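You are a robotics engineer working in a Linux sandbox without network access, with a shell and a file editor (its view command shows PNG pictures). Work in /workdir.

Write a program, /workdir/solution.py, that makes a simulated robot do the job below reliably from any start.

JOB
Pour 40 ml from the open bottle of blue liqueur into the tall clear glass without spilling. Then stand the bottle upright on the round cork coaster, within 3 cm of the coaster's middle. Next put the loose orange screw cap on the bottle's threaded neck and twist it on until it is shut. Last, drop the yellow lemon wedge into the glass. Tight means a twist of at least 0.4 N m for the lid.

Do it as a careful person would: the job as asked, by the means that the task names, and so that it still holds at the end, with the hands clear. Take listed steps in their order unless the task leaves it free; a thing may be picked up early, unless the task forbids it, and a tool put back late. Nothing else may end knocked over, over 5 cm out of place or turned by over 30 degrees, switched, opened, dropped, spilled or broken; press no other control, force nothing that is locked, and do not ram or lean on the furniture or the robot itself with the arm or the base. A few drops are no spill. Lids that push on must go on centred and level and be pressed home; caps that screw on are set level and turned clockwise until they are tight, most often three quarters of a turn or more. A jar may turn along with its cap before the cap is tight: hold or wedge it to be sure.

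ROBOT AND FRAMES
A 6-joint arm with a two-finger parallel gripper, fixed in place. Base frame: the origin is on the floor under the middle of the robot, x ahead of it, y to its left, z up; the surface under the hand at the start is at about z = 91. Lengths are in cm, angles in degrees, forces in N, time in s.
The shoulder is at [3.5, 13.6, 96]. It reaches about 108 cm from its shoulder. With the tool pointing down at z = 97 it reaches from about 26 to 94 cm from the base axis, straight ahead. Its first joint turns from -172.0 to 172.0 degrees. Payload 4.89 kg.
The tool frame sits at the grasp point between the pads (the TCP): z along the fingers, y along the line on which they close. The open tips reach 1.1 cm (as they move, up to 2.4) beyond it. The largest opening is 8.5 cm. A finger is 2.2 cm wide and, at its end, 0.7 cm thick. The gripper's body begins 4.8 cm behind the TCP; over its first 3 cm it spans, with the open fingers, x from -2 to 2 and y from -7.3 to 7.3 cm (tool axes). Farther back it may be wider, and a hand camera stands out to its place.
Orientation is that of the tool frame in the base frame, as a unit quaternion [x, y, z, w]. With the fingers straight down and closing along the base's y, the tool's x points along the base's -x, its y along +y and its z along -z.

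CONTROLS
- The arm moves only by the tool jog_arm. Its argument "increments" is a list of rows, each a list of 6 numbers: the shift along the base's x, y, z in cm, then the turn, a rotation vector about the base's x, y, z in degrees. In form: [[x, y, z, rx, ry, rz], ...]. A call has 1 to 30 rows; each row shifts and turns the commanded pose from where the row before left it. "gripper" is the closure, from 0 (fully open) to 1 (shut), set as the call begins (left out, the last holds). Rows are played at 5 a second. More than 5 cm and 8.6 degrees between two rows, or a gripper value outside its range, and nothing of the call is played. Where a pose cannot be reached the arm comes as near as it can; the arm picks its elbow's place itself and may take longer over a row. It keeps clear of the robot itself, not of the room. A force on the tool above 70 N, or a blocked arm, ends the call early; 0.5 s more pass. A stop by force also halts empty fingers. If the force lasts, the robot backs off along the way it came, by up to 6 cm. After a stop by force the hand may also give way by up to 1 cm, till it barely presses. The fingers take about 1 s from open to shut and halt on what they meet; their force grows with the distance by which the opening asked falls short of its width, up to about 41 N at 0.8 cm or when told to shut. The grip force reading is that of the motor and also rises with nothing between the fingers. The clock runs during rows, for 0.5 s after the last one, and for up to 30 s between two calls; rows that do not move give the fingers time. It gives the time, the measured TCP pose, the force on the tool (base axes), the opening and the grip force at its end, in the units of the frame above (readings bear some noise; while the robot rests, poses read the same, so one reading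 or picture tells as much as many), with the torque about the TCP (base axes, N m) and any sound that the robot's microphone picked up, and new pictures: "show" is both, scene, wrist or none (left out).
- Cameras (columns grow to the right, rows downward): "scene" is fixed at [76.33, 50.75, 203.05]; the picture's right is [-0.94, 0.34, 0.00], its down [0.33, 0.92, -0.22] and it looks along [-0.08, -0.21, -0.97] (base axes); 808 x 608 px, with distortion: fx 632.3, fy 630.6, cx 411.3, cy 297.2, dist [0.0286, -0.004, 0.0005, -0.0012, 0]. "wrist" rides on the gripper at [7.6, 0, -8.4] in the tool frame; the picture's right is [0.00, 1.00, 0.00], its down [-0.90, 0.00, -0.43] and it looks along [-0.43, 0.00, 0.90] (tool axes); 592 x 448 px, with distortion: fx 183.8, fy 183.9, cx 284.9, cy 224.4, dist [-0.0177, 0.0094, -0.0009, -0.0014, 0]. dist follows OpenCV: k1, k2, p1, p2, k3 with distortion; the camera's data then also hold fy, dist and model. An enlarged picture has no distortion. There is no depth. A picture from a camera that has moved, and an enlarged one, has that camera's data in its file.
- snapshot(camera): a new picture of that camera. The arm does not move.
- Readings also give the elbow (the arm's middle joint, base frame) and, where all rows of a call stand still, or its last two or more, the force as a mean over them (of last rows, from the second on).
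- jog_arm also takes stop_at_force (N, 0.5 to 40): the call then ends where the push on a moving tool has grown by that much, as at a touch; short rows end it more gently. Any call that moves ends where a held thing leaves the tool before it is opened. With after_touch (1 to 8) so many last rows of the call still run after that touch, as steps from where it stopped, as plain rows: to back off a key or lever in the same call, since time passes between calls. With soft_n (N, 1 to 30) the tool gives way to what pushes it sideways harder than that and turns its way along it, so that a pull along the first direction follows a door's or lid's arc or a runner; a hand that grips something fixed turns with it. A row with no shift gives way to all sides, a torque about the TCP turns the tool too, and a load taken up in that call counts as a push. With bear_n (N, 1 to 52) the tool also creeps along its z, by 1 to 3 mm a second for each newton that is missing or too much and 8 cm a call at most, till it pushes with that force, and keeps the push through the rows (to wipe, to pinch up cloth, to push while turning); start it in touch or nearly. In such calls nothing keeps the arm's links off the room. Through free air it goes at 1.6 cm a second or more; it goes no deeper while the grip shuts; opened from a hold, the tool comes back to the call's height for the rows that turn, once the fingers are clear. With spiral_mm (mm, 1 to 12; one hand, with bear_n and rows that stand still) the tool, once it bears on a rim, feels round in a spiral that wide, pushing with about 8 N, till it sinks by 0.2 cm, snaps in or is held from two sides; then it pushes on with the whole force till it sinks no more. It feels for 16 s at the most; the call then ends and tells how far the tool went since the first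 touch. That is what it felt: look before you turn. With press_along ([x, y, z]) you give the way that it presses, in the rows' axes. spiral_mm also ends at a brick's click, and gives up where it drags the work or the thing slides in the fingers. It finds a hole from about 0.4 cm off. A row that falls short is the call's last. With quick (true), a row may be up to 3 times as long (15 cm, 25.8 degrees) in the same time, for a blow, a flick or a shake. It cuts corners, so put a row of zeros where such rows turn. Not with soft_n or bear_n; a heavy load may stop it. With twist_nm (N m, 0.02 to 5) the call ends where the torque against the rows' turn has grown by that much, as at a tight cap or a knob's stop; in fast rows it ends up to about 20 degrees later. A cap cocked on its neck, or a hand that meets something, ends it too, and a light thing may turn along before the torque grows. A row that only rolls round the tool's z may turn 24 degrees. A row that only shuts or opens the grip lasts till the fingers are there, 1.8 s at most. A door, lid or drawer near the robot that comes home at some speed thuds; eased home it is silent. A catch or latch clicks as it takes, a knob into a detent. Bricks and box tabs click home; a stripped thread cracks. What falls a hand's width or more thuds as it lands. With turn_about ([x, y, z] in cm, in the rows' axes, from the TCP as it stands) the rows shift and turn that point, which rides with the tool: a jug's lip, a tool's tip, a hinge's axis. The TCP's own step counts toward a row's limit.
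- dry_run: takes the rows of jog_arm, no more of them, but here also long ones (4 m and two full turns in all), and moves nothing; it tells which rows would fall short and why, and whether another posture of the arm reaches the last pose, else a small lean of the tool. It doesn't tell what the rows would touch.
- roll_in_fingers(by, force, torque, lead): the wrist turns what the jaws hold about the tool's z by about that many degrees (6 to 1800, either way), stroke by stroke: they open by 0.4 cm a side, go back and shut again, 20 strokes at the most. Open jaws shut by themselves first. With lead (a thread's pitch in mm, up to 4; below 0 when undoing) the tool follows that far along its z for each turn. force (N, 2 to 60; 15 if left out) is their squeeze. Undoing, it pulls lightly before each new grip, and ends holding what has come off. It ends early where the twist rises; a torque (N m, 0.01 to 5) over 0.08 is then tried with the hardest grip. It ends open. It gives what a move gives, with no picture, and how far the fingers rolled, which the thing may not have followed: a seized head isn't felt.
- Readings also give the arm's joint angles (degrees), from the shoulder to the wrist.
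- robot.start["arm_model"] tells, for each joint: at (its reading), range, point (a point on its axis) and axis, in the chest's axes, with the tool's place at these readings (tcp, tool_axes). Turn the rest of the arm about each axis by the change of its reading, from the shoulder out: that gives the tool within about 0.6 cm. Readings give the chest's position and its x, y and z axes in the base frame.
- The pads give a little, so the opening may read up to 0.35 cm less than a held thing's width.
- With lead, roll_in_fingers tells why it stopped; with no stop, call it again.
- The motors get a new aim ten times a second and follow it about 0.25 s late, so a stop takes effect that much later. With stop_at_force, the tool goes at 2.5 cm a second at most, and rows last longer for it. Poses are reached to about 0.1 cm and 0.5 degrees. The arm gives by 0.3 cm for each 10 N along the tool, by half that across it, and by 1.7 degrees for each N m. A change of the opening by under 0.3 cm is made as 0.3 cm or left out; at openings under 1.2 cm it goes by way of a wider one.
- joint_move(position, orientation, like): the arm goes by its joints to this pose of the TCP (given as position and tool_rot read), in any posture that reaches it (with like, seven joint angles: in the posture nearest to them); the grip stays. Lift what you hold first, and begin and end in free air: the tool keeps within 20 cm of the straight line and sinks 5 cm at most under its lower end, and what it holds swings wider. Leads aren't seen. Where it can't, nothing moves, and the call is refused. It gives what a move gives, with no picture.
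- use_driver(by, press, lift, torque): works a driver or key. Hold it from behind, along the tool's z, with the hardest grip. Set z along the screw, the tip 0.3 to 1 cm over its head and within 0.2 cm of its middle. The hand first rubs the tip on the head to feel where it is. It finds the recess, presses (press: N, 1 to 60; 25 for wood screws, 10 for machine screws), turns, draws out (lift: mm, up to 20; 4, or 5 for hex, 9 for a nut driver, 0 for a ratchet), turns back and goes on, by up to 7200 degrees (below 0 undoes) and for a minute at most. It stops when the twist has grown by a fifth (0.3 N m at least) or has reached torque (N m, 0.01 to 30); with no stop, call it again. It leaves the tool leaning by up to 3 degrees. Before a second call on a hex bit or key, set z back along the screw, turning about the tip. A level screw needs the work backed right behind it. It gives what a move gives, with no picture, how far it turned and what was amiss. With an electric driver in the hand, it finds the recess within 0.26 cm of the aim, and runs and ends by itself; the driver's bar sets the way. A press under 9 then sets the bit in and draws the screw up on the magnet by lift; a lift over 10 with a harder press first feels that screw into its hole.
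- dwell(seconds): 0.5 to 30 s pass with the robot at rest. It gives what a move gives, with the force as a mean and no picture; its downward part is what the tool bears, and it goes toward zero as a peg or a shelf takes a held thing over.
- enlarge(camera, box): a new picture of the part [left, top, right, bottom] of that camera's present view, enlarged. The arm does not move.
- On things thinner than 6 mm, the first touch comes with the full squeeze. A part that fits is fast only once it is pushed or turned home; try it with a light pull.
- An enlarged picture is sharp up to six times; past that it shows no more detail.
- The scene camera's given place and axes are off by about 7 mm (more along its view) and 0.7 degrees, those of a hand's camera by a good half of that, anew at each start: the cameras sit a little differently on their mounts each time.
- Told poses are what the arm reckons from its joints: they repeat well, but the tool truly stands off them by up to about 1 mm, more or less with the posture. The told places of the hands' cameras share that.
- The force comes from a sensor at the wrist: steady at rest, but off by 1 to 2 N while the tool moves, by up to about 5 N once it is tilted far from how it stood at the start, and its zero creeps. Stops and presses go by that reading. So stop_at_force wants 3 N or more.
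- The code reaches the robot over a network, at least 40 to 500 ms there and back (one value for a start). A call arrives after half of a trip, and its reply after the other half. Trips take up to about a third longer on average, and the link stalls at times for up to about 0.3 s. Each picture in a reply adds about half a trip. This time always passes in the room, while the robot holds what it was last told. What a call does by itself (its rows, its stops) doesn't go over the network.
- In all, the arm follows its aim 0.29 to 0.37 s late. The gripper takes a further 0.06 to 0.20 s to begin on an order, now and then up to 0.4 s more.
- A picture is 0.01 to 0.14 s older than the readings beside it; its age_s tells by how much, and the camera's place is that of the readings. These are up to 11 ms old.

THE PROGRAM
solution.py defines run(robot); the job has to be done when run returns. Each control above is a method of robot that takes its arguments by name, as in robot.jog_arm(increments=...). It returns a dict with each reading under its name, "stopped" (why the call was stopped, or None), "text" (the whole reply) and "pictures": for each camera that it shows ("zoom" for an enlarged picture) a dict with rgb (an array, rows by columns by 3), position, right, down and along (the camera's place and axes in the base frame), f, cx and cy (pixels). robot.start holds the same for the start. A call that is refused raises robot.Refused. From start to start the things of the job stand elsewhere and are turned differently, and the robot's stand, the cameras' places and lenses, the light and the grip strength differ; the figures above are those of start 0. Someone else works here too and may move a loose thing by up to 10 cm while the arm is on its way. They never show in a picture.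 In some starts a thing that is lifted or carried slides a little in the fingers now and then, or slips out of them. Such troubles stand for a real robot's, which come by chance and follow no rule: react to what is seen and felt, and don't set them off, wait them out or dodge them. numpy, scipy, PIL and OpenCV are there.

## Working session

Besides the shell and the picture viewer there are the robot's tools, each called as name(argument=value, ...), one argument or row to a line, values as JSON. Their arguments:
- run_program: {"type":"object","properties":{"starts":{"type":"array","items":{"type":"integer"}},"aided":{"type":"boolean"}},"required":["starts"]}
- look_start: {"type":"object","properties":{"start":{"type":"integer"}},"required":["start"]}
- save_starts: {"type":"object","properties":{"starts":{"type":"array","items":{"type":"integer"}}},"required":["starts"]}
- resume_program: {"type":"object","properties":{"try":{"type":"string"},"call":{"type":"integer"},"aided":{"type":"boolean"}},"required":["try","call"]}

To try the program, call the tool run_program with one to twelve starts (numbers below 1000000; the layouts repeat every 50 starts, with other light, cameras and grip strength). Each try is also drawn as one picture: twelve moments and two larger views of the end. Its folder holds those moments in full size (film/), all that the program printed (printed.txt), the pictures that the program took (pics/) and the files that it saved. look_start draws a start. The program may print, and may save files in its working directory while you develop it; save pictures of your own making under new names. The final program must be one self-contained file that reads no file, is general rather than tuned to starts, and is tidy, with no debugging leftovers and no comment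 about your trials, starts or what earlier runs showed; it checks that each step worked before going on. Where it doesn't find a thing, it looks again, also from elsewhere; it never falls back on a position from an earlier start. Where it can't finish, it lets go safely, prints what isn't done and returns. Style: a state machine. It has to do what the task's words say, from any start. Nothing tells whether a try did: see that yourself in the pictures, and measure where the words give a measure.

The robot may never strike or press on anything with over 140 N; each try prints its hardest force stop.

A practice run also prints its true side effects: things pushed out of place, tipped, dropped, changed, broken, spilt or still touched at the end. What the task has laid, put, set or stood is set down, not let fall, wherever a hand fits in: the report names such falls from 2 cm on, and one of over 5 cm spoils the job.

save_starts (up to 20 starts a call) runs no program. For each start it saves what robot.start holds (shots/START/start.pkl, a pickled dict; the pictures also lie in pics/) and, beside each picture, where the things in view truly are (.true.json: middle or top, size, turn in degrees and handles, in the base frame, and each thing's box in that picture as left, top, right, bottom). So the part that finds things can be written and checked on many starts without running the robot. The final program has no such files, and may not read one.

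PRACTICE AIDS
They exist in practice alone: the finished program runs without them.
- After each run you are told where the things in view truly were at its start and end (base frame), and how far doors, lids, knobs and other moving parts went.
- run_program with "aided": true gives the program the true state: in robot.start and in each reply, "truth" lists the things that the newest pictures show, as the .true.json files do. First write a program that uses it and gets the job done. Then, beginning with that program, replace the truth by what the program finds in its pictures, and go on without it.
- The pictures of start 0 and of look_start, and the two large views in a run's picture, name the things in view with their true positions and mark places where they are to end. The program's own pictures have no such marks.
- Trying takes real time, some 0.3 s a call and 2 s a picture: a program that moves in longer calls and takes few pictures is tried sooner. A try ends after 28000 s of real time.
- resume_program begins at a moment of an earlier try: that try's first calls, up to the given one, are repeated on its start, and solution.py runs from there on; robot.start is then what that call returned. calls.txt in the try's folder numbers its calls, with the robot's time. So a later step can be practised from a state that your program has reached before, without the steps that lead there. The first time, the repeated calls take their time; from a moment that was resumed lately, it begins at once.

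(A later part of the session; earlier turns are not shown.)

```bash
cd /workdir; sed -n 561,1100p solution.py
```

```text
def plan_cap_grip(room):
    """The posture, azimuth and lean of a grip on the cap with which it can also be screwed on."""
    def options():
        spot = room.spots["cap"]
        for lean in (0, -10, 10, -20, 20, -30, 30):
            place, axes = pinch_poses(spot, downward(0, lean), 5.5, 0.5)[1]
            screwing = plan_screwing(room, lean, (at(spot, -0.5) - place) @ axes)[0]
            for off, posture in itertools.product(range(-160, 161, 20), (OVERHAND, FLIPPED)):
                azimuth = azimuth_of(BASE[:2] - spot) + off
                poses = pinch_poses(spot, downward(azimuth, lean), 5.5, 0.5)
                yield screwing + room.cost(poses, posture, 5.5, (), ["cap"]) + abs(off) / 200 - posture, \
                    (posture, azimuth, lean)
    return cheapest(options(), "no way to take the cap")


def lemon_grips(room, lengthwise, failed=()):
    """Costs, with the posture, axes and opening, of pinches on the wedge; those like a failed one cost more."""
    for posture, skew, back, lean, bank in itertools.product(
            (OVERHAND, FLIPPED), (0, -12, 12, -24, 24, -45, 45, -68, 68), (0, 180), range(-56, 57, 7), (0, -7, 7)):
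        axes, gap = downward(lengthwise + back + skew, lean) @ turn(X, bank), ACROSS if abs(skew) < 30 else ASKEW
        yield room.cost(pinch_poses(room.spots["lemon"], axes, gap, 0.2), posture, gap, (), ["lemon"]) \
            + (skew / 6) ** 2 + max(lean / 8, -lean / 5) + abs(bank) - posture \
            + sum(4 * (norm(turn_between(axes, other)) < 10) for other in failed), (posture, axes, gap)


def with_bottle_stood(room):
    later = copy.copy(room)
    later.spots = {**room.spots, "bottle": room.spots["coaster"]}
    return later


def bottle_would_block_lemon(room, lengthwise):
    now, later = (min(cost for cost, _ in lemon_grips(stage, lengthwise)) for stage in (room, with_bottle_stood(room)))
    return later > max(12, now + 1)


def plan_laying(room, held):
    """A free spot among the things for the wedge, and joint angles that lay it as the axes `held` took it."""
    later, inside = with_bottle_stood(room), np.array(list(room.spots.values())) @ room.edges
    spots = np.array(list(itertools.product(*np.linspace(inside.min(0), inside.max(0), 9).T))) @ room.edges.T

    def options():
        for spot, angle in itertools.product(spots, range(-180, 180, 30)):
            poses = pinch_poses(spot, turn(UP, angle) @ held, ACROSS, 0.2)
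            again = pinch_poses(spot, downward(azimuth_of(poses[1][1][:, 1]) + 90), ACROSS, 0.2)
            yield room.cost(poses, OVERHAND, ACROSS) + later.cost(again, OVERHAND, ACROSS, margin=5) \
                + abs(angle) / 180 + 3 * max(8 - room.free(spot, "lemon"), 0), (spot, joints_for(*poses[1], OVERHAND))
    return cheapest(options(), "no place to lay the wedge")


def plan_drop(room, middle, lengthwise):
    """A pose that holds the wedge, given in the tool frame, over the glass: low and end down if there is room."""
    def options():
        glass = room.spots["glass"]
        for posture, off, lean, rise in itertools.product(
                (OVERHAND, FLIPPED), range(-170, 181, 10), range(-80, 81, 10), (0, 4, 8)):
            axes = downward(azimuth_of(glass - BASE[:2]) + off, lean)
            slope = np.degrees(np.arcsin(min(abs(axes[2] @ lengthwise), 1)))
            place = at(glass, GLASS_HEIGHT + 1.8 + slope / 90 + rise) - axes @ middle
            yield room.cost([(place, axes), (place + 5 * UP, axes)], posture, ACROSS, least=0.6) \
                + max(70 - slope, 0) / 5 + abs(lean) / 40 + 3 * rise - posture, (posture, place, axes)
    return cheapest(options(), "no way to hold the wedge over the glass")


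# ---------------------------------------------------------------- pictures

class View:
    """A picture with its camera; `mount` (shift, turn) corrects the camera's told pose."""

    def __init__(self, picture, mount):
        self.rgb = picture["rgb"].astype(np.float32)
        self.told_place = np.array(picture["position"], float)
        self.told_axes = np.column_stack([picture[axis] for axis in ("right", "down", "along")])
        self.focal = np.array([picture["f"], picture.get("fy") or picture["f"]])
        self.middle = np.array([picture["cx"], picture["cy"]])
        self.size = np.array(self.rgb.shape[1::-1])
        self.lens = np.zeros(5) if picture.get("dist") is None else np.array(picture["dist"], float)
        self.place, self.axes = self.mounted(mount)

    def mounted(self, mount):
        return self.told_place + self.told_axes @ mount[:3], self.told_axes @ turn(mount[3:], 1)

    def rays(self, points):
        """The points in the camera's own axes."""
        return (np.asarray(points, float) - self.place) @ self.axes

    def landing(self, rays, heights, mount):
        """Where rays would meet their heights if the camera were mounted otherwise."""
        place, axes = self.mounted(mount)
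        rays = rays @ axes.T
        return place[:2] + rays[..., :2] * ((heights - place[2]) / rays[..., 2])[..., None]

    def pixels(self, points):
        rays = self.rays(points)
        x, y = np.moveaxis(rays[..., :2] / np.maximum(rays[..., 2:], 0.01), -1, 0).clip(-2, 2)
        k1, k2, p1, p2, k3 = self.lens
        r2 = x * x + y * y
        gain = 1 + r2 * (k1 + r2 * (k2 + r2 * k3))
        return self.middle + self.focal * np.stack([x * gain + 2 * p1 * x * y + p2 * (r2 + 2 * x * x),
                                                    y * gain + 2 * p2 * x * y + p1 * (r2 + 2 * y * y)], -1)

    def shows(self, points):
        pixels = self.pixels(points)
        return ((pixels >= 0) & (pixels <= self.size - 1)).all(-1)

    def colours(self, grid):
        """The picture resampled at a grid of points in space."""
        pixels = self.pixels(grid).astype(np.float32)
        pitch = np.median(norm(np.diff(pixels, axis=1), axis=-1))
        source = blur(self.rgb, min(0.45 * pitch, 6)) if pitch > 1.5 else self.rgb
        return cv2.remap(source, pixels, None, cv2.INTER_LINEAR, borderMode=cv2.BORDER_REPLICATE)


def level_grid(spot, half, step, height):
    span = np.arange(-half, half + step / 2, step)
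    x, y = np.meshgrid(spot[0] + span, spot[1] + span)
    return np.dstack([x, y, np.full_like(x, COUNTER + height)])


def blur(image, sigma):
    return cv2.GaussianBlur(image, (0, 0), sigma)


def lightness(colours):
    return np.log(colours.mean(-1) + 15)


def tints(colours):
    """Red against blue, and green against red, each as a share of the brightness."""
    red, green, blue = np.moveaxis(colours, -1, 0)
    total = red + green + blue + 40
    return (red - blue) / total, (green - red) / total


def shifted(image, right, down):
    move = np.float32([[1, 0, right], [0, 1, down]])
    return cv2.warpAffine(image, move, image.shape[::-1], flags=cv2.INTER_LINEAR | cv2.WARP_INVERSE_MAP,
                          borderMode=cv2.BORDER_REPLICATE)


def ring_score(image, radius, width, full, count):
    """For each pixel, how much of the circle round it is a thin ridge `full` high (0 to 1)."""
    score = np.zeros_like(image)
    for angle in np.arange(count) * 2 * np.pi / count:
        c, s = np.cos(angle), np.sin(angle)
        ridge = image - np.maximum(shifted(image, width * c, width * s), shifted(image, -width * c, -width * s))
        score += shifted(np.clip(ridge / full, 0, 1), radius * c, radius * s)
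    return score / count


def summit(grid, score, least):
    """The middle of the highest peak of a score, or None if it is too low."""
    top = grid[np.unravel_index(score.argmax(), score.shape)]
    weights = np.maximum(score - 0.8 * score.max(), 0) * (norm(grid - top, axis=-1) < 0.6)
    return np.tensordot(weights, grid[..., :2], 2) / weights.sum() if score.max() >= least else None


def find_bottle(view, spot, half, base=0.0):
    """A dark mouth over an orange collar over blue liquid."""
    step = 0.16 if half > 8 else 0.08
    grid = level_grid(spot, half, step, base + BOTTLE_HEIGHT)
    mouth = ring_score(-blur(lightness(view.colours(grid)), 0.06 / step), MOUTH_RADIUS / step, 0.4 / step, 0.1, 16)
    warm = tints(view.colours(grid - (BOTTLE_HEIGHT - COLLAR_TOP + 0.2) * UP))[0]
    collar = ring_score(blur(warm, 0.11 / step), 1.6 / step, 0.7 / step, 0.05, 16)
    warm = tints(view.colours(grid - 16 * UP))[0]
    blue = blur(np.clip((cv2.blur(warm, (int(20 / step),) * 2) - warm) / 0.05, 0, 1), 1.5 / step)
    return summit(grid, np.cbrt(mouth * collar * blue) * view.shows(grid), 0.5)


def find_glass(view, spot, half, empty):
    """A thin dark ring at the height of the rim, and not one that is filled with cork.

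    An empty glass is hardly darker than the counter, but for the fruit that may be seen through it.
    """
    step = 0.14 if half > 8 else 0.07
    grid = level_grid(spot, half + RIM_RADIUS + 1, step, GLASS_HEIGHT)
    colours = view.colours(grid)
    light = blur(lightness(colours), 0.09 / step)
    score = ring_score(-light, RIM_RADIUS / step, 0.45 / step, 0.06, 28) * view.shows(grid)
    score *= abs(grid[..., :2] - spot).max(-1) <= half
    if half > 8:
        warm, leaf = (tint - np.median(tint) for tint in tints(colours))
        plain = np.float32(cv2.dilate(warm + leaf / 2, np.ones((3, 3))) < 0.04)
        shade = blur((cv2.blur(light, (int(12 / step),) * 2) - light) * plain, 1.2 / step)
        score *= (blur(plain, 1.2 / step) > 0.15) * np.clip(1.8 - empty * shade / 0.15, 0, 1)
    return summit(grid, score, 0.62 if half > 15 else 0.52)


def find_low_things(view, spot, half, height, covered):
    """Coaster, cap and wedges by colour and size: {name: (spot, azimuth of its length)}.

    What lies behind the upright cylinders (spot, radius, height) in `covered` is left out.
    """
    step = 0.2 if half > 8 else 0.08
    grid = level_grid(spot, half, step, height)
    warm, leaf = (tint - np.median(tint) for tint in tints(view.colours(grid)))
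    yellow = blur(warm + leaf / 2, 0.12 / step) * view.shows(grid)
    rays = grid - view.place
    for axis, radius, tall in covered:
        share = ((axis - view.place[:2]) * rays[..., :2]).sum(-1) / (rays[..., :2] ** 2 + 1e-6).sum(-1)
        top = max((COUNTER + tall - view.place[2]) / rays[0, 0, 2], 0)
        nearest = view.place[:2] + share.clip(top, 1)[..., None] * rays[..., :2]
        yellow[norm(nearest - axis, axis=-1) < radius] = 0
    count, labels, stats, _ = cv2.connectedComponentsWithStats((yellow > 0.05).astype(np.uint8))
    found = {}
    for label in range(1, count):
        if stats[label, cv2.CC_STAT_AREA] * step ** 2 < 3:
            continue
        blob = labels == label
        strength = np.percentile(yellow[blob], 80)
        blob &= yellow > strength / 2
        points = grid[blob][:, :2]
        spreads, directions = np.linalg.eigh(np.cov(points.T))
        width, length = 4 * np.sqrt(np.maximum(spreads, 0))
        hue = np.median(leaf[blob] / np.maximum(warm[blob], 0.01))
        misfits = {
            "coaster": [(width - 9.7) / 1.5, (length - 9.8) / 1.2, (hue + 0.45) / 0.25],
            "cap": [(width - 3.35) / 0.7, (length - 3.9) / 1.4, (hue + 0.45) / 0.25],
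            "lemon": [(width - 2.1) / 0.9, (length - 4.7) / 1.2, (hue + 0.17) / 0.2],
            "lime": [(width - 2.2) / 1.0, (length - 4.5) / 1.2, (hue - 0.45) / 0.35],
        }
        name = min(misfits, key=lambda key: norm(misfits[key]))
        misfit = norm(misfits[name]) + max(0.09 - strength, 0) * 40
        rank = misfit + norm(points.mean(0) - spot) / half
        if misfit < 1.5 and rank < found.get(name, [np.inf])[0]:
            found[name] = rank, points.mean(0), azimuth_of(directions[:, 1])
    return {name: (spot, lengthwise) for name, (_, spot, lengthwise) in found.items()}


def counter_edges(view, spots):
    """The two directions of the counter's edges, from the straight lines round the things."""
    grid = level_grid(np.mean(spots, 0), 55, 0.3, 0)
    light = blur(lightness(view.colours(grid)), 1.0)
    slope = cv2.Scharr(light, cv2.CV_32F, 1, 0) + 1j * cv2.Scharr(light, cv2.CV_32F, 0, 1)
    weights = np.minimum(abs(slope), 1.0) ** 2 * cv2.erode(view.shows(grid).astype(np.uint8), np.ones((9, 9)))
    angles = np.degrees(np.angle(slope)) % 90
    votes = np.bincount(np.round(angles).astype(int).ravel() % 90, weights.ravel(), 90)
    return turn(UP, np.argmax(sum(np.roll(votes, k) for k in range(-2, 3))))[:2, :2]


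def outline(view, spot, radius, foot, top, reach):
    """Points on the outline of an upright orange cylinder, each at the height of the edge that forms it."""
    angles = np.radians(np.arange(0, 360, 4))
    outward = np.column_stack([np.cos(angles), np.sin(angles), 0 * angles])
    rim = at(spot, 0) + radius * outward
    facing = ((view.place - rim) * outward).sum(1) > 0
    rim[:, 2] += np.where(facing, foot, top)
    offsets = np.linspace(-reach, reach, 61)
    scans = rim[:, None] + offsets[:, None] * outward[:, None]
    colours = cv2.GaussianBlur(view.colours(scans), (0, 1), 1.2)
    warm = tints(colours)[0]
    drop = warm[:, :-6] - warm[:, 6:]
    rows = np.arange(len(angles))
    near = abs(np.arange(drop.shape[1]) - drop.argmax(1)[:, None]) <= 4
    weights = np.maximum(drop, 0) * near + 1e-9
    edge = (weights * offsets[3:-3]).sum(1) / weights.sum(1)
    good = (drop[rows, drop.argmax(1)] > 0.035) & view.shows(scans).all(1)
    return (rim + edge[:, None] * outward)[good]


def fit_round(view, spot, radius, foot, top, reaches):
    """The axis of an upright orange cylinder near a spot and the points of its outline; None if it isn't there."""
    for reach in reaches:
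        points = outline(view, spot, radius, foot, top, reach)
        if len(points) < 20:
            return None, points
        fit = least_squares(lambda centre: norm(points[:, :2] - centre, axis=1) - radius, spot, loss="cauchy",
                            f_scale=reach / 8)
        spot = fit.x
    return spot if (abs(fit.fun) < reach / 4).sum() >= 22 else None, points


def coaster_edge_shows(view, spot, beside):
    """Whether the edge of a coaster at a spot shows where it is nearest to a point beside it."""
    outward = outline(view, spot, COASTER_RADIUS, 0.0, COASTER_HEIGHT, 1.0)[:, :2] - spot
    near = outward @ heading(azimuth_of(beside[:2] - spot))[:2] > 0.92 * norm(outward, axis=1)
    return (near & (abs(norm(outward, axis=1) - COASTER_RADIUS) < 0.5)).sum() >= 6


def find_collar(view, middle, axes, shifts):
    """The one among the shifts that lays a ring, square to axes[:, 0], on the bottle's orange collar; or None."""
    warm = blur(tints(view.rgb)[0], 1.0)
    angles = np.radians(np.arange(0, 360, 10))
    ring = np.column_stack([0 * angles, np.cos(angles), np.sin(angles)]) @ axes.T
    points = middle + shifts.reshape(-1, 1, 3) + (COLLAR_RADIUS - 0.13) * ring
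    width = int(0.8 * view.focal[0] / norm(middle - view.place)) | 1
    thin = cv2.morphologyEx(warm, cv2.MORPH_TOPHAT, cv2.getStructuringElement(cv2.MORPH_ELLIPSE, (width, width)))
    pixels = view.pixels(points).astype(np.float32)
    score = cv2.remap(np.clip(thin / 0.15, 0, 1), pixels, None, cv2.INTER_LINEAR).mean(1)
    weights = np.maximum(score - 0.92 * score.max(), 0)
    return weights @ shifts.reshape(-1, 3) / weights.sum() if score.max() > 0.5 else None


def find_neck(view, spot, base):
    """The axis of the standing bottle, to a millimetre, from a close-up of its collar; or None."""
    shifts = level_grid((0, 0), 3.0, 0.1, -COUNTER)
    shift = find_collar(view, at(spot, base + (COLLAR_FOOT + COLLAR_TOP) / 2), level(0), shifts)
    if shift is None:
        return None
    return fit_round(view, spot + shift[:2], COLLAR_RADIUS, base + COLLAR_FOOT, base + COLLAR_TOP, (0.4, 0.3))[0]


def bottle_pattern(view, place, axes):
    """The tints of the label and the liqueur of the upright bottle in a hand at that pose."""
    up, across = np.meshgrid(np.arange(-4.5, 7, 0.1), np.arange(-2.5, 2.5, 0.1))
    return blur(tints(view.colours(place + up[..., None] * UP + across[..., None] * axes[:, 1]))[0], 2).ravel()


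def gauge(view, spot):
    """The volume in the glass, from the blue that begins at its floor and ends at the edges of the surface."""
    heights, toward = np.arange(-0.2, 5.8, 0.02), azimuth_of(view.place[:2] - spot)
    arc = BORE_RADIUS * np.array([heading(toward + off) for off in range(-35, 36)])

    def rises(wall):
        """How the blue and the lightness grow up a part of the wall."""
        logs = np.log(blur(view.colours(wall + heights[:, None, None] * UP), 1.0) + 8)
        rise = np.pad(np.sort(logs[8:] - logs[:-8], 1)[:, 11:-11].mean(1), ((4, 4), (0, 0)))
        return rise[:, 2] - rise[:, 0], rise.mean(1)

    def edges(aside):
        axis = at(spot, 0) + aside * heading(toward + 90)
        (blue, light), (far_blue, _) = rises(axis + arc), rises(axis - arc)
        return blue, np.maximum(-light, 0), maximum_filter1d(np.maximum(-far_blue, 0), 7)

    def middle(profile, index):
        inside = abs(heights - heights[index]) < 0.15
        return np.average(heights[inside], weights=np.maximum(profile[inside] - profile[inside].max() / 2, 1e-9))

    blue, near, far = max(map(edges, np.arange(-9, 10) / 10), key=lambda found: (found[1] * found[2]).max())
    surface = (near * far).argmax()
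    floor = blue * (abs(heights - GLASS_FLOOR) < 1.0) * (heights < heights[surface] - 0.12)
    if floor.max() < 0.02 or near[surface] < 0.03 or far[surface] < 0.04:
        return FILM if min(blue.max(), far.max()) > 0.045 else 0.0
    depth = middle(near, surface) - middle(blue, (floor > 0.6 * floor.max()).argmax() + 2)
    return max(np.pi * BORE_RADIUS ** 2 * (depth - MENISCUS), FILM)


def holds_wedge(view, spot):
    """Whether a patch that is yellow, and not orange, lies in the blue at the bottom of the glass."""
    grid = level_grid(spot, 6, 0.08, 2.8)
    warm, leaf = (blur(tint - np.median(tint), 3) for tint in tints(view.colours(grid)))
    yellow = np.minimum(warm + leaf, warm + 2.2 * leaf)[norm(grid[..., :2] - spot, axis=-1) < 2.3]
    return yellow.max() > 0.017


def edge_misses(view, foot):
    """How far the near and the far edge of the held cap's outline stand out from where they should be."""
    points = outline(view, foot[:2], CAP_RADIUS, foot[2] - COUNTER, foot[2] - COUNTER + CAP_HEIGHT, 0.7)
    outward, toward = (points - foot)[:, :2], (view.place - foot)[:2]
    facing = outward @ toward / norm(outward, axis=1) / norm(toward)
    arcs = [norm(outward[side * facing > 0.75], axis=1) - CAP_RADIUS for side in (1, -1)]
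    return np.array([np.median(arc) if len(arc) > 5 else np.inf for arc in arcs])


# ---------------------------------------------------------------- arm and cameras

class Arm:
    """The robot's moves, and its newest readings."""

    def __init__(self, robot):
        self.robot = robot
        self.note(robot.start)

    def note(self, reply):
        self.time, self.stopped, self.gap = reply["time"], bool(reply["stopped"]), reply["finger_gap"]
        self.place = np.array(reply["position"], float)
        self.axes = Rotation.from_quat(reply["tool_rot"]).as_matrix()
        self.joints = np.delete(np.array(reply["joint angles"], float), 2)
        self.force = np.array(reply.get("mean force", reply["ft_force"]), float)
        self.torque = np.array(reply["wrist_torque"], float)

    def jog(self, rows, **options):
        self.note(self.robot.jog_arm(increments=np.asarray(rows, float).tolist(), **options))

    def rest(self, seconds):
        self.note(self.robot.dwell(seconds=seconds))

    def open_to(self, gap):
        self.jog([STILL] * 3, gripper=float(1 - gap / OPEN))

    def glide(self, places, axes, speed, **options):
        """Pass through poses, easing in and out, at `speed` cm a row; an unasked stop is trouble."""
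        places = np.vstack([self.place, places])
        turns = Rotation.from_matrix([self.axes, *axes])
        angles = np.degrees((turns[1:] * turns[:-1].inv()).magnitude())
        marks = np.r_[0, np.cumsum(np.maximum(norm(np.diff(places, axis=0), axis=1), angles / 1.75) / speed + 1e-6)]
        ends = np.linspace(0, marks[-1], int(marks[-1] / 26) + 2)
        for first, last in zip(ends, ends[1:]):
            count = int(last - first) + 4
            pace = np.minimum(np.minimum(np.arange(count) + 1, count - np.arange(count)), 4)
            stops = np.minimum(first + (last - first) * np.cumsum(pace) / pace.sum(), marks[-1])
            way = np.column_stack([np.interp(stops, marks, column) for column in places.T])
            turning = np.array([self.axes, *Slerp(marks, turns)(stops).as_matrix()])
            self.jog(np.hstack([np.diff(way, axis=0, prepend=[self.place]), turn_between(turning[:-1], turning[1:])]),
                     **options)
            if self.stopped and options:
                return
            if self.stopped or norm(self.place - way[-1]) > 1.5:
                raise Trouble("the arm was held up")

    def line(self, place, axes=None, speed=3.0, **options):
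        self.glide([place], [self.axes if axes is None else axes], speed, **options)

    def settle(self, place, axes):
        """Go straight to a pose and take out what is left of the miss."""
        self.line(place, axes)
        if norm(place - self.place) > 0.08 or norm(turn_between(self.axes, axes)) > 0.4:
            self.line(place, axes)

    def unload(self):
        """Take back what the arm has given under a push from below."""
        for _ in range(3):
            if self.force[2] > 4:
                self.jog([[0, 0, self.force[2] * 0.05 / 5, 0, 0, 0]] * 5)

    def touch(self, shift, force, speed=0.4):
        """Move until something is touched; tells whether it was."""
        self.line(self.place + shift, speed=speed, stop_at_force=force)
        return self.stopped

    def drive(self, joints):
        place, axes, _ = skeleton(joints)
        self.note(self.robot.joint_move(position=place.tolist(), like=np.insert(joints, 2, 0).tolist(),
                                        orientation=Rotation.from_matrix(axes).as_quat().tolist()))
        if self.stopped or abs(self.joints - joints).max() > 10:
            raise Trouble("the wrist did not change its posture")

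    def follow(self, corners, speed):
        """Follow a path in joint space. Where the wrist changes its posture, the joints are driven directly."""
        path = joint_path(corners, 2.0)
        for leg in np.split(path, np.flatnonzero(np.diff(np.sign(path[:, 4]))) + 1):
            if leg[0, 4] * self.joints[4] < 0:
                self.drive(leg[0])
            self.glide(*skeleton(leg)[:2], speed)


class Camera:
    """One of the two cameras, with the correction of its mount."""

    def __init__(self, arm, name):
        self.arm, self.name, self.mount = arm, name, np.zeros(6)
        self.first = View(arm.robot.start["pictures"][name], self.mount)
        self.first_tool = arm.place, arm.axes

    def snapshot(self):
        return View(self.arm.robot.snapshot(camera=self.name)["pictures"][self.name], self.mount)

    def close_up(self, point, radius):
        """An enlarged picture round a point."""
        if self.name == "wrist":
            point = self.first_tool[0] + self.first_tool[1] @ ((point - self.arm.place) @ self.arm.axes)
        ball = self.first.pixels(point + radius * np.vstack([np.eye(3), -np.eye(3)]))
        size = self.first.size
        half = size * np.clip((np.ptp(ball, axis=0) / size).max() * 0.55, 1 / 12, 1 / 2)
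        middle = np.clip(self.first.pixels(point), half, size - half)
        box = np.r_[middle - half, middle + half].round().tolist()
        return View(self.arm.robot.enlarge(camera=self.name, box=box)["pictures"]["zoom"], self.mount)


def fit_hand_mount(sightings, spot):
    """The mount that brings the coaster's outlines, seen in pairs from opposite sides, onto one circle a pair."""
    def misses(values):
        mount, centres = values[:6], values[6:].reshape(-1, 2)
        errors = [mount / (0.3, 0.3, 0.7, 0.35, 0.35, 0.35), (centres[0] - centres[1]) / 0.05]
        for view, points, pair in sightings:
            landed = view.landing(view.rays(points), points[:, 2], mount)
            errors.append((norm(landed - centres[pair], axis=1) - COASTER_RADIUS) / 0.05)
        return np.concatenate(errors)

    fit = least_squares(misses, np.r_[np.zeros(6), spot, spot], loss="soft_l1")
    return fit.x[:6], fit.x[6:8], 0.05 * np.median(abs(fit.fun))


def fit_scene_mount(view, seen, true):
    """The least correction of the fixed camera's mount that puts a point where it truly is."""
    def misses(mount):
        return np.r_[mount / np.repeat([0.7, 0.7], 3), (view.landing(view.rays(seen), seen[2], mount) - true) / 0.05]
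    return least_squares(misses, np.zeros(6)).x


# ---------------------------------------------------------------- the job

HEIGHTS = {"bottle": BOTTLE_HEIGHT, "glass": GLASS_HEIGHT, "coaster": 0.4, "cap": 1.2, "lemon": 0.3, "lime": 0.3}
HELD_GAPS = {"bottle": (6.7, 7.8), "cap": (3.1, 3.7), "lemon": (1.5, 5.0)}
WORK_AREA = [BASE[:2] + reach * heading(azimuth)[:2] for reach in (58, 86) for azimuth in (12, -12, 36, 60)]
STEPS = {"poured": "pour the measure", "stood": "stand the bottle on the coaster", "capped": "put the cap on",
         "tight": "twist the cap tight", "garnished": "drop the lemon wedge into the glass"}
MOST_VISITS = {"line_up": 40, "dose": 24, "recover": 16, "seek": 3}  # and 10 for any other state
AFTER_TROUBLE = {"give_up": "let_go", "let_go": None}  # and "recover" after any other state


class Job:
    """A state machine: each state is a method that returns the name of the next one."""

    def __init__(self, robot):
        self.arm = Arm(robot)
        self.scene, self.hand = Camera(self.arm, "scene"), Camera(self.arm, "wrist")
        self.room = Room(self.scene.first.place)
        self.room.note_arm(self.arm.joints, OPEN)
        self.seen = {}  # where the fixed camera last saw each thing that stands on the counter
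        self.missing = set()  # the things that have to be found before the job can go on
        self.lengthwise = 0.0  # azimuth of the lemon wedge
        self.base = 0.0  # height of the bottle's foot above the counter
        self.calibrated, self.done = False, set()
        self.holding, self.origin, self.taken = None, None, None  # the held thing, its spot, and the joints at it
        self.grip, self.pour = None, None
        self.poured, self.doses = 0.0, []
        self.cap, self.lean = None, 0  # the cap's foot in the tool frame, and the lean of the fingers on it
        self.edges = None  # how the hand camera saw the cap when it was taken
        self.wedge = None  # the wedge's middle and length in the tool frame
        self.failed = []  # the hand's axes in pinches that did not lift the wedge
        self.crowded = False  # whether the wedge has to be laid elsewhere, where the hand has room round it

    def run(self, state):
        visits = Counter()
        while state:
            visits[state] += 1
            if visits[state] > MOST_VISITS.get(state, 10):
                state = "give_up"
            try:
                state = getattr(self, state)()
            except (Trouble, self.arm.robot.Refused) as trouble:
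                print(f"{state}: {trouble}")
                state = AFTER_TROUBLE.get(state, "recover")
        undone = [words for step, words in STEPS.items() if step not in self.done]
        if self.poured > 1.15 * MEASURE:
            undone.insert(0, "keep to the measure")
        print("Not done: " + "; ".join(undone) if undone else "All done.")

    def next_state(self):
        if self.missing:
            return "seek"
        if not self.calibrated:
            return "calibrate"
        if "stood" not in self.done:
            if norm(self.room.spots["coaster"] - BASE[:2]) > PALM_REACH:
                return "draw_coaster"
            if self.crowded:
                return "shift_lemon" if self.holding else "take_lemon"
```

```bash
cd /workdir; sed -n 1101,1648p solution.py
```

```text
            if self.holding != "bottle":
                return "take_bottle"
            return "stand_bottle" if "poured" in self.done else "aim"
        if "capped" not in self.done:
            return "set_cap" if self.holding else "take_cap"
        if "tight" not in self.done:
            return "tighten_cap"
        if "garnished" not in self.done:
            return "take_lemon" if not self.holding else "shift_lemon" if self.crowded else "drop_lemon"
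        return None

    # ------------------------------------------------------------ looking

    def find(self, view, name, spot, half):
        if name == "bottle":
            return find_bottle(view, spot, half, self.base)
        if name == "glass":
            return find_glass(view, spot, half, empty=half > 15 and not self.poured)
        covered = [(self.room.spots["bottle"], BOTTLE_RADIUS + 0.3, 31)] if "bottle" in self.room.spots else []
        if self.poured:
            covered.append((self.room.spots["glass"], RIM_RADIUS, 6))
        if "stood" in self.done:
            covered.append((self.room.spots["coaster"], COASTER_RADIUS + 0.7, COASTER_HEIGHT))
        found = find_low_things(view, spot, half + POSTS[name][0][0] + 1, HEIGHTS[name], covered)
        spot, lengthwise = found.get(name, (None, 0))
        if name == "lemon" and spot is not None:
            self.lengthwise = lengthwise
        return spot

    def top(self, name):
        return at(self.room.spots[name], HEIGHTS[name] + self.base * (name == "bottle"))

    def hides(self, point, radius):
        return self.room.hidden(self.arm.joints, self.arm.gap, self.load(), point, radius) > 1.5

    def note(self, name, spot):
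        self.seen[name] = spot
        self.missing.discard(name)
        self.room.put(name, spot)

    def watch(self):
        """Look at all that stands on the counter; returns the names of the things that have been moved."""
        view, moved = self.scene.snapshot(), []
        for name, before in self.seen.items():
            if not self.hides(self.top(name), POSTS[name][-1][0]):
                spot = self.find(view, name, before, 12)
                if spot is not None and norm(spot - before) > 1.2:
                    self.note(name, spot)
                    moved.append(name)
        return moved

    def search(self, name):
        """Find a thing anew: where it was and then all over, with the fixed camera and then from the hand."""
        self.missing.add(name)
        last = [self.room.spots[name]] if name in self.room.spots else []
        for camera, spot in itertools.product((self.scene, self.hand), last + WORK_AREA):
            point = at(spot, HEIGHTS[name])
            if camera is self.hand and self.holding == "bottle":
                self.put_back()
                raise Trouble(f"the {name} has to be looked for with a free hand")
            if camera is self.hand:
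                self.travel(plan_overview(self.room, point), OVERHAND)
            elif self.hides(point, 12):
                self.stand_aside(point, 12)
            found = self.find(camera.close_up(point, 22), name, spot, 17)
            if found is not None:
                return self.note(name, found)
        raise Trouble(f"the {name} is nowhere to be seen")

    def look_at_cap(self):
        return self.hand.close_up(self.arm.place + self.arm.axes @ self.cap + UP, 3.5)

    def cap_edges(self, view, slide):
        """The edges of the held cap, had it slid so far along the fingers."""
        return edge_misses(view, self.arm.place + self.arm.axes @ (self.cap + (0, 0, slide)))

    def follow_cap(self):
        """Follow a slide of the held cap along the fingers; tells whether it still sits well."""
        view = self.look_at_cap()
        if abs(self.cap_edges(view, 0.0) - self.edges)[1] < 0.13:
            return True
        misfit, slide = min((norm(self.cap_edges(view, slide) - self.edges), slide) for slide in np.arange(-7, 8) / 10)
        self.cap[2] += slide
        return misfit < 0.17 and 2.2 < self.cap[2] < 3.6

    def find_capped(self):
        """The axis of the capped bottle, from the hand above it."""
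        spot, top = self.room.spots["bottle"], COASTER_HEIGHT + CAPPED_HEIGHT
        view = self.hand.close_up(at(spot, top - 1), 4.5)
        spot = fit_round(view, spot, CAP_RADIUS, top - CAP_HEIGHT, top, (1.2, 0.6, 0.3))[0]
        if spot is None:
            raise Trouble("the cap is not on the bottle")
        self.room.put("bottle", spot)
        return spot

    # ------------------------------------------------------------ moving

    def load(self):
        return self.grip.load() if self.holding == "bottle" else SMALL_LOAD if self.holding else ()

    def go(self, joints, straight=False):
        corners = [self.arm.joints, joints]
        if not straight:
            corners = self.room.route(*corners, self.arm.gap, self.load(), self.holding == "bottle")
        self.arm.follow(corners, 3.2 if self.holding or straight else 4.4)
        self.check_hold()

    def travel(self, pose, posture, straight=False):
        joints = joints_for(*pose, posture)
        if joints is None:
            raise Trouble("a pose is out of reach")
        self.go(joints, straight)

    def stand_aside(self, point, radius):
        self.go(self.room.aside(self.arm.joints, self.arm.gap, self.load(), point, radius))

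    def holds(self, name):
        return HELD_GAPS[name][0] < self.arm.gap < HELD_GAPS[name][1]

    def check_hold(self):
        if self.holding and not self.holds(self.holding):
            raise Trouble(f"the {self.holding} is not in the fingers")

    def descend(self, *poses):
        for pose in poses[:-1]:
            self.arm.line(*pose)
        self.arm.line(*poses[-1], speed=1.0, stop_at_force=8)
        if self.arm.stopped:
            raise Trouble("the fingers came down on something")

    def take(self, name, lift, speed=1.2):
        """Lift the thing that the fingers have shut on."""
        self.holding, self.origin, self.taken = name, self.room.spots.pop(name), self.arm.joints
        self.seen.pop(name, None)
        self.check_hold()
        self.arm.line(self.arm.place + lift * UP, speed=speed)
        self.check_hold()

    def put_back(self):
        """Carry the held thing back to where it was taken, and set it down."""
        place, axes, _ = skeleton(self.taken)
        rise = 4.0
        if self.holding == "bottle":
            slid = COUNTER + self.base + self.grip.height - place[2]
            rise = max(LIFT, slid + 4.5)
        self.travel((place + rise * UP, axes), np.sign(self.taken[4]))
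        self.set_down(rise + 1)

    def set_down(self, depth):
        """Lower the held thing onto its spot, and draw the hand back."""
        arm = self.arm
        arm.touch(-depth * UP, 6)
        arm.open_to(min(arm.gap + 2.5, OPEN))
        self.note(self.holding, self.origin)
        self.holding = None
        arm.line(arm.place - 7.5 * arm.axes[:, 2], speed=1.5)

    def tilt(self):
        return np.degrees(np.arccos(np.clip((self.arm.axes @ turn(Y, self.grip.pitch))[2, 0], -1, 1)))

    def tip(self, tilt, back):
        self.arm.glide(*zip(*[self.pour.pose(angle, back) for angle in np.linspace(self.tilt(), tilt, 12)]), 3.2)

    def right_bottle(self):
        """Draw the bottle back from the glass and bring it upright."""
        if self.tilt() > READY + 3:
            self.tip(READY, 0)
        self.grip.pitch = self.grip.upright_pitch
        back = plan_righting(self.room, self.pour)
        self.arm.line(*self.pour.pose(self.tilt(), back))
        self.tip(0, back)
        self.pour = None

    def clear_hand(self):
        """Take the hand off what it touches; returns the name of a thing that has slipped from the fingers."""
        arm = self.arm
        arm.rest(0.5)
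        arm.unload()
        lost = self.holding if self.holding and not self.holds(self.holding) else None
        if lost == "bottle" and arm.gap > 2 * MOUTH_RADIUS and not self.pour:
            arm.touch(-8 * UP, 6)
        if lost:
            self.holding, self.pour = None, None
            arm.open_to(OPEN if lost == "bottle" else 5.5)
            self.room.put(lost, arm.place if arm.place[2] > COUNTER + 20 else self.origin)
        if self.pour:
            self.right_bottle()
        if not self.holding and self.room.clearance(arm.joints, arm.gap)[0] < 1.5:
            arm.line(arm.place - 7 * arm.axes[:, 2], speed=1.5)
        return lost

    # ------------------------------------------------------------ states

    def survey(self):
        view, middle = self.scene.first, np.mean(WORK_AREA, 0)
        for name in HEIGHTS:
            spot = self.find(view, name, middle, 58)
            if spot is not None:
                self.note(name, spot)
        self.room.edges = counter_edges(view, WORK_AREA)
        self.missing = set(HEIGHTS) - set(self.seen) - {"lime"}
        return self.next_state()

    def seek(self):
        for name in sorted(self.missing):
            self.search(name)
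        return self.next_state()

    def calibrate(self):
        """Correct the hand camera's mount on the coaster, and then the fixed camera's."""
        places, azimuth = plan_calibration(self.room)
        self.travel((places[0], downward(azimuth)), OVERHAND)
        spot, sightings = self.room.spots["coaster"], []
        for pair, roll in ((0, 0), (1, 0), (1, 180), (0, 180)):
            if pair and roll:
                self.arm.jog([[0, 0, 0, 0, 0, -20]] * 9)
            if sightings:
                self.arm.line(places[pair], downward(azimuth - roll))
            view = self.hand.close_up(self.top("coaster"), COASTER_RADIUS + 3.5)
            centre, points = fit_round(view, spot, COASTER_RADIUS, 0.0, COASTER_HEIGHT, (3.0, 1.2, 0.8))
            if centre is None:
                self.search("coaster")
                return "calibrate"
            sightings.append((view, points, pair))
        self.hand.mount, spot, miss = fit_hand_mount(sightings, spot)
        before = self.seen["coaster"]
        self.search("coaster")
        if miss > 0.06 or norm(self.seen["coaster"] - before) > 1.2:
            return "calibrate"
        view = self.scene.first
        self.scene.mount = fit_scene_mount(view, at(self.seen["coaster"], HEIGHTS["coaster"]), spot)
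        for name, seen in self.seen.items():
            point = at(seen, HEIGHTS[name])
            self.note(name, view.landing(view.rays(point), point[2], self.scene.mount))
        self.room.put("coaster", spot)
        self.calibrated, self.crowded = True, bottle_would_block_lemon(self.room, self.lengthwise)
        return self.next_state()

    def draw_coaster(self):
        """Slide the coaster a little nearer, so that the palm will reach the cap."""
        if self.holding:
            self.put_back()
        arm, ((behind, axes), drawn) = self.arm, plan_drawing(self.room)
        arm.open_to(4.0)
        self.travel((behind + 4 * UP, axes), OVERHAND)
        arm.line(behind + 1.5 * UP, axes)
        if coaster_edge_shows(self.hand.close_up(self.top("coaster"), 9), self.room.spots["coaster"], behind):
            self.descend((behind, axes))
            arm.line(*drawn, speed=0.4, stop_at_force=10)
        arm.line(behind + 4 * UP, speed=1.5)
        self.search("coaster")
        self.crowded = bottle_would_block_lemon(self.room, self.lengthwise)
        return self.next_state()

    def take_bottle(self):
        arm, spot = self.arm, self.room.spots["bottle"]
        self.grip, azimuth = plan_bottle_grip(self.room, self.base)
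        arm.open_to(OPEN)
        self.travel(self.grip.approach(spot, azimuth, self.base)[0], SIDEWAYS)
        if self.watch():
            return "take_bottle"
        spot = find_neck(self.hand.close_up(self.top("bottle") - 2 * UP, 5), spot, self.base)
        if spot is None:
            self.search("bottle")
            return "take_bottle"
        self.room.put("bottle", spot)
        look, short, around = self.grip.approach(spot, azimuth, self.base)
        for pose, speed in ((short, 3.0), (around, 1.2)):
            arm.line(*pose, speed=speed)
            arm.rest(0.5)
            if "bottle" in self.watch():
                arm.line(*short, speed=1.5)
                arm.line(*look)
                return "take_bottle"
        arm.open_to(0)
        gripped = bottle_pattern(self.hand.snapshot(), arm.place, arm.axes)
        self.take("bottle", LIFT, speed=0.8)
        likeness = np.corrcoef(gripped, bottle_pattern(self.hand.snapshot(), arm.place, arm.axes))[0, 1]
        if likeness < 0.8:
            print("The bottle has slid in the fingers: taking it afresh.")
            self.set_down(LIFT + 1)
        return self.next_state()

    def aim(self):
        self.pour = None
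        pour = plan_pour(self.room, self.grip)
        self.travel(pour.pose(0, Pour.BACK), SIDEWAYS)
        if self.watch():
            return "aim"
        self.pour = pour
        self.tip(READY, Pour.BACK)
        return "line_up"

    def line_up(self):
        """Bring the mouth over the glass, as the fixed camera sees the two."""
        arm, pour, grip = self.arm, self.pour, self.grip
        arm.line(*pour.ready())
        self.check_hold()
        axes = arm.axes @ turn(Y, grip.pitch)
        reach = (COLLAR_FOOT + COLLAR_TOP) / 2 - grip.height
        collar = arm.place + reach * axes[:, 0]
        view = self.scene.close_up((collar + self.top("glass")) / 2, 10)
        glass = self.find(view, "glass", pour.glass, 3)
        shifts = np.arange(-6, 3, 0.1)[:, None, None] * axes[:, 0] + np.arange(-3.5, 3.5, 0.1)[:, None] * axes[:, 2]
        shift = find_collar(view, collar, axes, shifts)
        if glass is None or shift is None:
            self.right_bottle()
            self.search("glass")
            return "aim"
        along, _, beyond = shift @ axes
        grip.height -= along
        grip.pitch -= np.degrees(np.arctan2(beyond, reach))
        moved = norm(glass - pour.glass)
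        pour.glass = glass
        self.note("glass", glass)
        if grip.height > SHOULDER:
            self.right_bottle()
            self.put_back()
            return "take_bottle"
        return "line_up" if max(moved, norm(shift)) > 1.0 else "dose"

    def dose(self):
        """Pour part of what is missing, by the clock, and then read the level."""
        arm, pour = self.arm, self.pour
        brim, portion = fit_brim(self.doses) + self.poured / ML_PER_DEGREE, 0.9 + 0.44 * (MEASURE - self.poured)
        self.tip(brim + (portion / (2.5 * FLOW)) ** (2 / 3), 0)
        began, tilt = arm.time, self.tilt()
        waits = abs(outflow(tilt - brim, 2.3 + 0.2 * np.arange(9)) - portion).argmin()
        places, axes = map(np.array, zip(*[pour.pose(tilt - back) for back in (0, 1.5, 4, 8, 13, 17, 20, 22)]))
        arm.jog([*[STILL] * waits, *np.hstack([np.diff(places, axis=0), turn_between(axes[:-1], axes[1:])])])
        seconds = arm.time - began - 0.2
        arm.line(*pour.ready(Pour.BACK))
        self.check_hold()
        volume = gauge(self.hand.close_up(at(pour.glass, 2.5), 4.0), pour.glass)
        self.doses.append((tilt, seconds, self.poured, volume))
        self.poured = volume
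        stalled = len(self.doses) > 5 and volume < self.doses[-6][2] + 2
        if volume < MEASURE - (3.0 if stalled else 2.0):
            return "give_up" if stalled else "line_up"
        self.done.add("poured")
        print(f"The glass holds {volume:.1f} ml.")
        self.right_bottle()
        return "stand_bottle"

    def stand_bottle(self):
        arm, spot = self.arm, self.room.spots["coaster"]
        azimuth = cheapest(hold_options(self.room, spot, COASTER_HEIGHT, self.grip), "the coaster is out of reach")
        rise = 3.5 + SLACK
        self.travel(self.grip.pose(spot, azimuth, rise), SIDEWAYS)
        view = self.scene.close_up(self.top("coaster"), 9)
        coaster = fit_round(view, spot, COASTER_RADIUS, 0.0, COASTER_HEIGHT, (1.0, 0.7))[0]
        if coaster is None or norm(coaster - spot) > 0.6:
            self.search("coaster")
            if norm(self.seen["coaster"] - spot) > 0.6:
                return self.next_state()
            self.travel(self.grip.pose(spot, azimuth, rise), SIDEWAYS)
        if not arm.touch(-(rise + 1.5) * UP, 6):
            raise Trouble("the bottle did not come to rest")
        arm.open_to(OPEN)
        self.holding, self.base = None, COASTER_HEIGHT
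        self.note("bottle", spot)
        arm.line(arm.place - 7.5 * arm.axes[:, 2], speed=1.5)
        arm.line(*self.grip.approach(spot, azimuth, self.base)[0])
        spot = find_neck(self.hand.close_up(self.top("bottle") - 2 * UP, 5), spot, self.base)
        if spot is None:
            raise Trouble("the bottle does not stand where it was put")
        self.note("bottle", spot)
        if norm(spot - self.room.spots["coaster"]) < COASTER_RADIUS - BOTTLE_RADIUS:
            self.done.add("stood")
            del self.seen["coaster"]
        return self.next_state()

    def take_cap(self):
        arm = self.arm
        self.watch()
        posture, azimuth, self.lean = plan_cap_grip(self.room)
        axes = downward(azimuth, self.lean)
        arm.open_to(5.5)
        self.travel(pinch_poses(self.room.spots["cap"], axes, 5.5, 0.5)[0], posture)
        view = self.hand.close_up(self.top("cap"), 4.5)
        spot = fit_round(view, self.room.spots["cap"], CAP_RADIUS, 0, CAP_HEIGHT, (1.2, 0.6, 0.3))[0]
        if spot is None:
            self.search("cap")
            return "take_cap"
        self.room.put("cap", spot)
        look, pinch = pinch_poses(spot, axes, 5.5, 0.5)
        self.descend(look, pinch)
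        self.cap = (at(spot, 0) - arm.place) @ arm.axes * (1, 0, 1)
        arm.open_to(0)
        self.edges = self.cap_edges(self.look_at_cap(), 0.0)
        if (abs(self.edges) > (0.6, 0.25)).any():
            arm.open_to(5.5)
            arm.line(*look, speed=1.5)
            return "take_cap"
        self.take("cap", 7)
        return "set_cap"

    def set_cap(self):
        arm = self.arm
        _, azimuth, stroke = plan_screwing(self.room, self.lean, self.cap)
        axes = downward(azimuth, self.lean)
        mouth = self.top("bottle")
        self.travel(cap_pose(mouth, self.cap, axes, HOVER), OVERHAND)
        if not self.follow_cap():
            self.put_back()
            return "take_cap"
        spot = find_neck(self.hand.close_up(mouth - UP, 5), mouth[:2], self.base)
        if spot is None:
            self.search("bottle")
            return "set_cap"
        self.room.put("bottle", spot)
        if norm(spot - self.room.spots["coaster"]) > 2.8:
            self.done.discard("stood")
            self.base = 0.0
            self.put_back()
            self.search("coaster")
            return "take_bottle"
        arm.settle(*cap_pose(spot, self.cap, axes, 0.8))
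        arm.touch(-3.5 * UP, 5, 0.3)
        rows = [STILL] * 3 + [[0, 0, 0, 0, 0, -8]] * (stroke // 8)
        while rows:
            arm.jog(rows[:30], bear_n=15, twist_nm=0.15, turn_about=(arm.axes @ self.cap).tolist(),
                    press_along=[0, 0, -1])
            rows = [] if arm.stopped else rows[30:]
        sunk = self.top("bottle") - arm.place - arm.axes @ self.cap
        arm.unload()
        if sunk[2] < 1.4:
            arm.line(arm.place + (3 + sunk[2]) * UP, speed=1.0)
            self.put_back()
            return "take_cap"
        arm.open_to(OPEN)
        self.holding = None
        self.done.add("capped")
        del self.seen["bottle"]
        return "tighten_cap"

    def tighten_cap(self):
        """Turn the cap with the palm, pressing so hard that the bottle holds until the cap is tight."""
        arm = self.arm
        azimuth, above = plan_palm(self.room)
        self.go(above, straight=norm(arm.place - self.top("bottle")) < 5)
        spot = self.find_capped()
        self.travel(palm_pose(spot, azimuth, 0.6), OVERHAND, straight=True)
        arm.settle(*palm_pose(spot, azimuth, 0.6))
        zero, twists = arm.torque[2], [0.0]
        if not arm.touch(-1.3 * UP, 6):
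            raise Trouble("the palm did not meet the cap")
        arm.jog([STILL] * 10, bear_n=45)
        arm.rest(0.5)
        while arm.joints[5] < 140 and min(twists[-2:]) < TIGHT + 0.04 and sum(twist > 0.3 for twist in twists) < 5:
            give = (arm.force - PALM_PUSH * UP) * (0.012, 0.012, 0.009)
            arm.jog([[*give, 0, 0, 0]] * 4 + [[0, 0, 0, 0, 0, -3.0]] * (9 if max(twists) < 0.1 else 5))
            twists.append(arm.torque[2] - zero)
            if arm.stopped or twists[-1] < max(twists) - 0.15 or norm(arm.place - palm_pose(spot, 0)[0]) > 0.9:
                break
        proud = arm.place[2] - palm_pose(spot, 0)[0][2]
        arm.unload()
        self.go(np.r_[above[:5], arm.joints[5]], straight=True)
        if norm(self.find_capped() - self.room.spots["coaster"]) > 3.0:
            raise Trouble("the bottle has crept off the coaster")
        if sum(twist > TIGHT for twist in twists) >= 2 and abs(proud) < 0.35:
            self.done.add("tight")
            print(f"The cap is tight at {max(twists):.2f} N m.")
            self.go(raised(arm.joints, COUNTER + 40, 10), straight=True)
        return self.next_state()

    def take_lemon(self):
        arm = self.arm
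        self.watch()
        before, planned = self.room.spots["lemon"], self.lengthwise
        posture, axes, gap = cheapest(lemon_grips(self.room, planned, self.failed), "no way to take the lemon wedge")
        arm.open_to(gap)
        self.travel(pinch_poses(before, axes, gap, 0.2)[0], posture)
        spot = self.find(self.hand.close_up(self.top("lemon"), 5), "lemon", before, 3)
        if spot is None:
            self.search("lemon")
            spot = self.room.spots["lemon"]
            self.travel(pinch_poses(before, axes, gap, 0.2)[0], posture)
        self.room.put("lemon", spot)
        if norm(spot - before) > 1.5 or abs((self.lengthwise - planned + 90) % 180 - 90) > 12:
            return "take_lemon"
        self.descend(*pinch_poses(spot, axes, gap, 0.05))
        middle = (at(spot, WEDGE_HEIGHT / 2) - arm.place) @ arm.axes * (1, 0, 1)
        self.wedge = middle, heading(self.lengthwise) @ arm.axes
        self.failed.append(axes)
        arm.open_to(PINCH)
        self.take("lemon", 6)
        self.failed.pop()
        self.crowded |= gap == ASKEW
        return self.next_state()

    def shift_lemon(self):
        self.crowded = False
        self.origin, self.taken = plan_laying(self.room, skeleton(self.taken)[1])
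        self.put_back()
        return self.next_state()

    def drop_lemon(self):
        arm, before = self.arm, self.room.spots["glass"]
        posture, place, axes = plan_drop(self.room, *self.wedge)
        self.travel((place + 5 * UP, axes), posture)
        arm.line(place, axes, speed=1.5)
        glass = self.find(self.scene.close_up(self.top("glass"), 9), "glass", before, 0.8)
        if glass is None:
            arm.line(place + 5 * UP, axes)
            self.search("glass")
            if norm(self.room.spots["glass"] - before) > 0.6:
                return "drop_lemon"
            self.travel((place + 5 * UP, axes), posture)
            arm.line(place, axes, speed=1.5)
        self.check_hold()
        arm.open_to(min(arm.gap + 2.5, OPEN))
        self.holding = None
        arm.line(place + 5 * UP)
        return "check_garnish"

    def check_garnish(self):
        bottom = at(self.room.spots["glass"], 3)
        self.stand_aside(bottom, 12)
        if holds_wedge(self.scene.close_up(bottom, 9), bottom[:2]):
            self.done.add("garnished")
        else:
            self.search("lemon")
        return self.next_state()

    def recover(self):
        """Find out what the hand still holds and where things are, and go on."""
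        lost = self.clear_hand()
        if lost == "lemon" and "tight" in self.done:
            return "check_garnish"
        if lost:
            self.search(lost)
        self.watch()
        return self.next_state()

    def give_up(self):
        self.clear_hand()
        if self.holding:
            self.put_back()

    def let_go(self):
        self.clear_hand()
        if self.holding:
            self.set_down(self.arm.place[2] - COUNTER)


def run(robot):
    Job(robot).run("survey")
```

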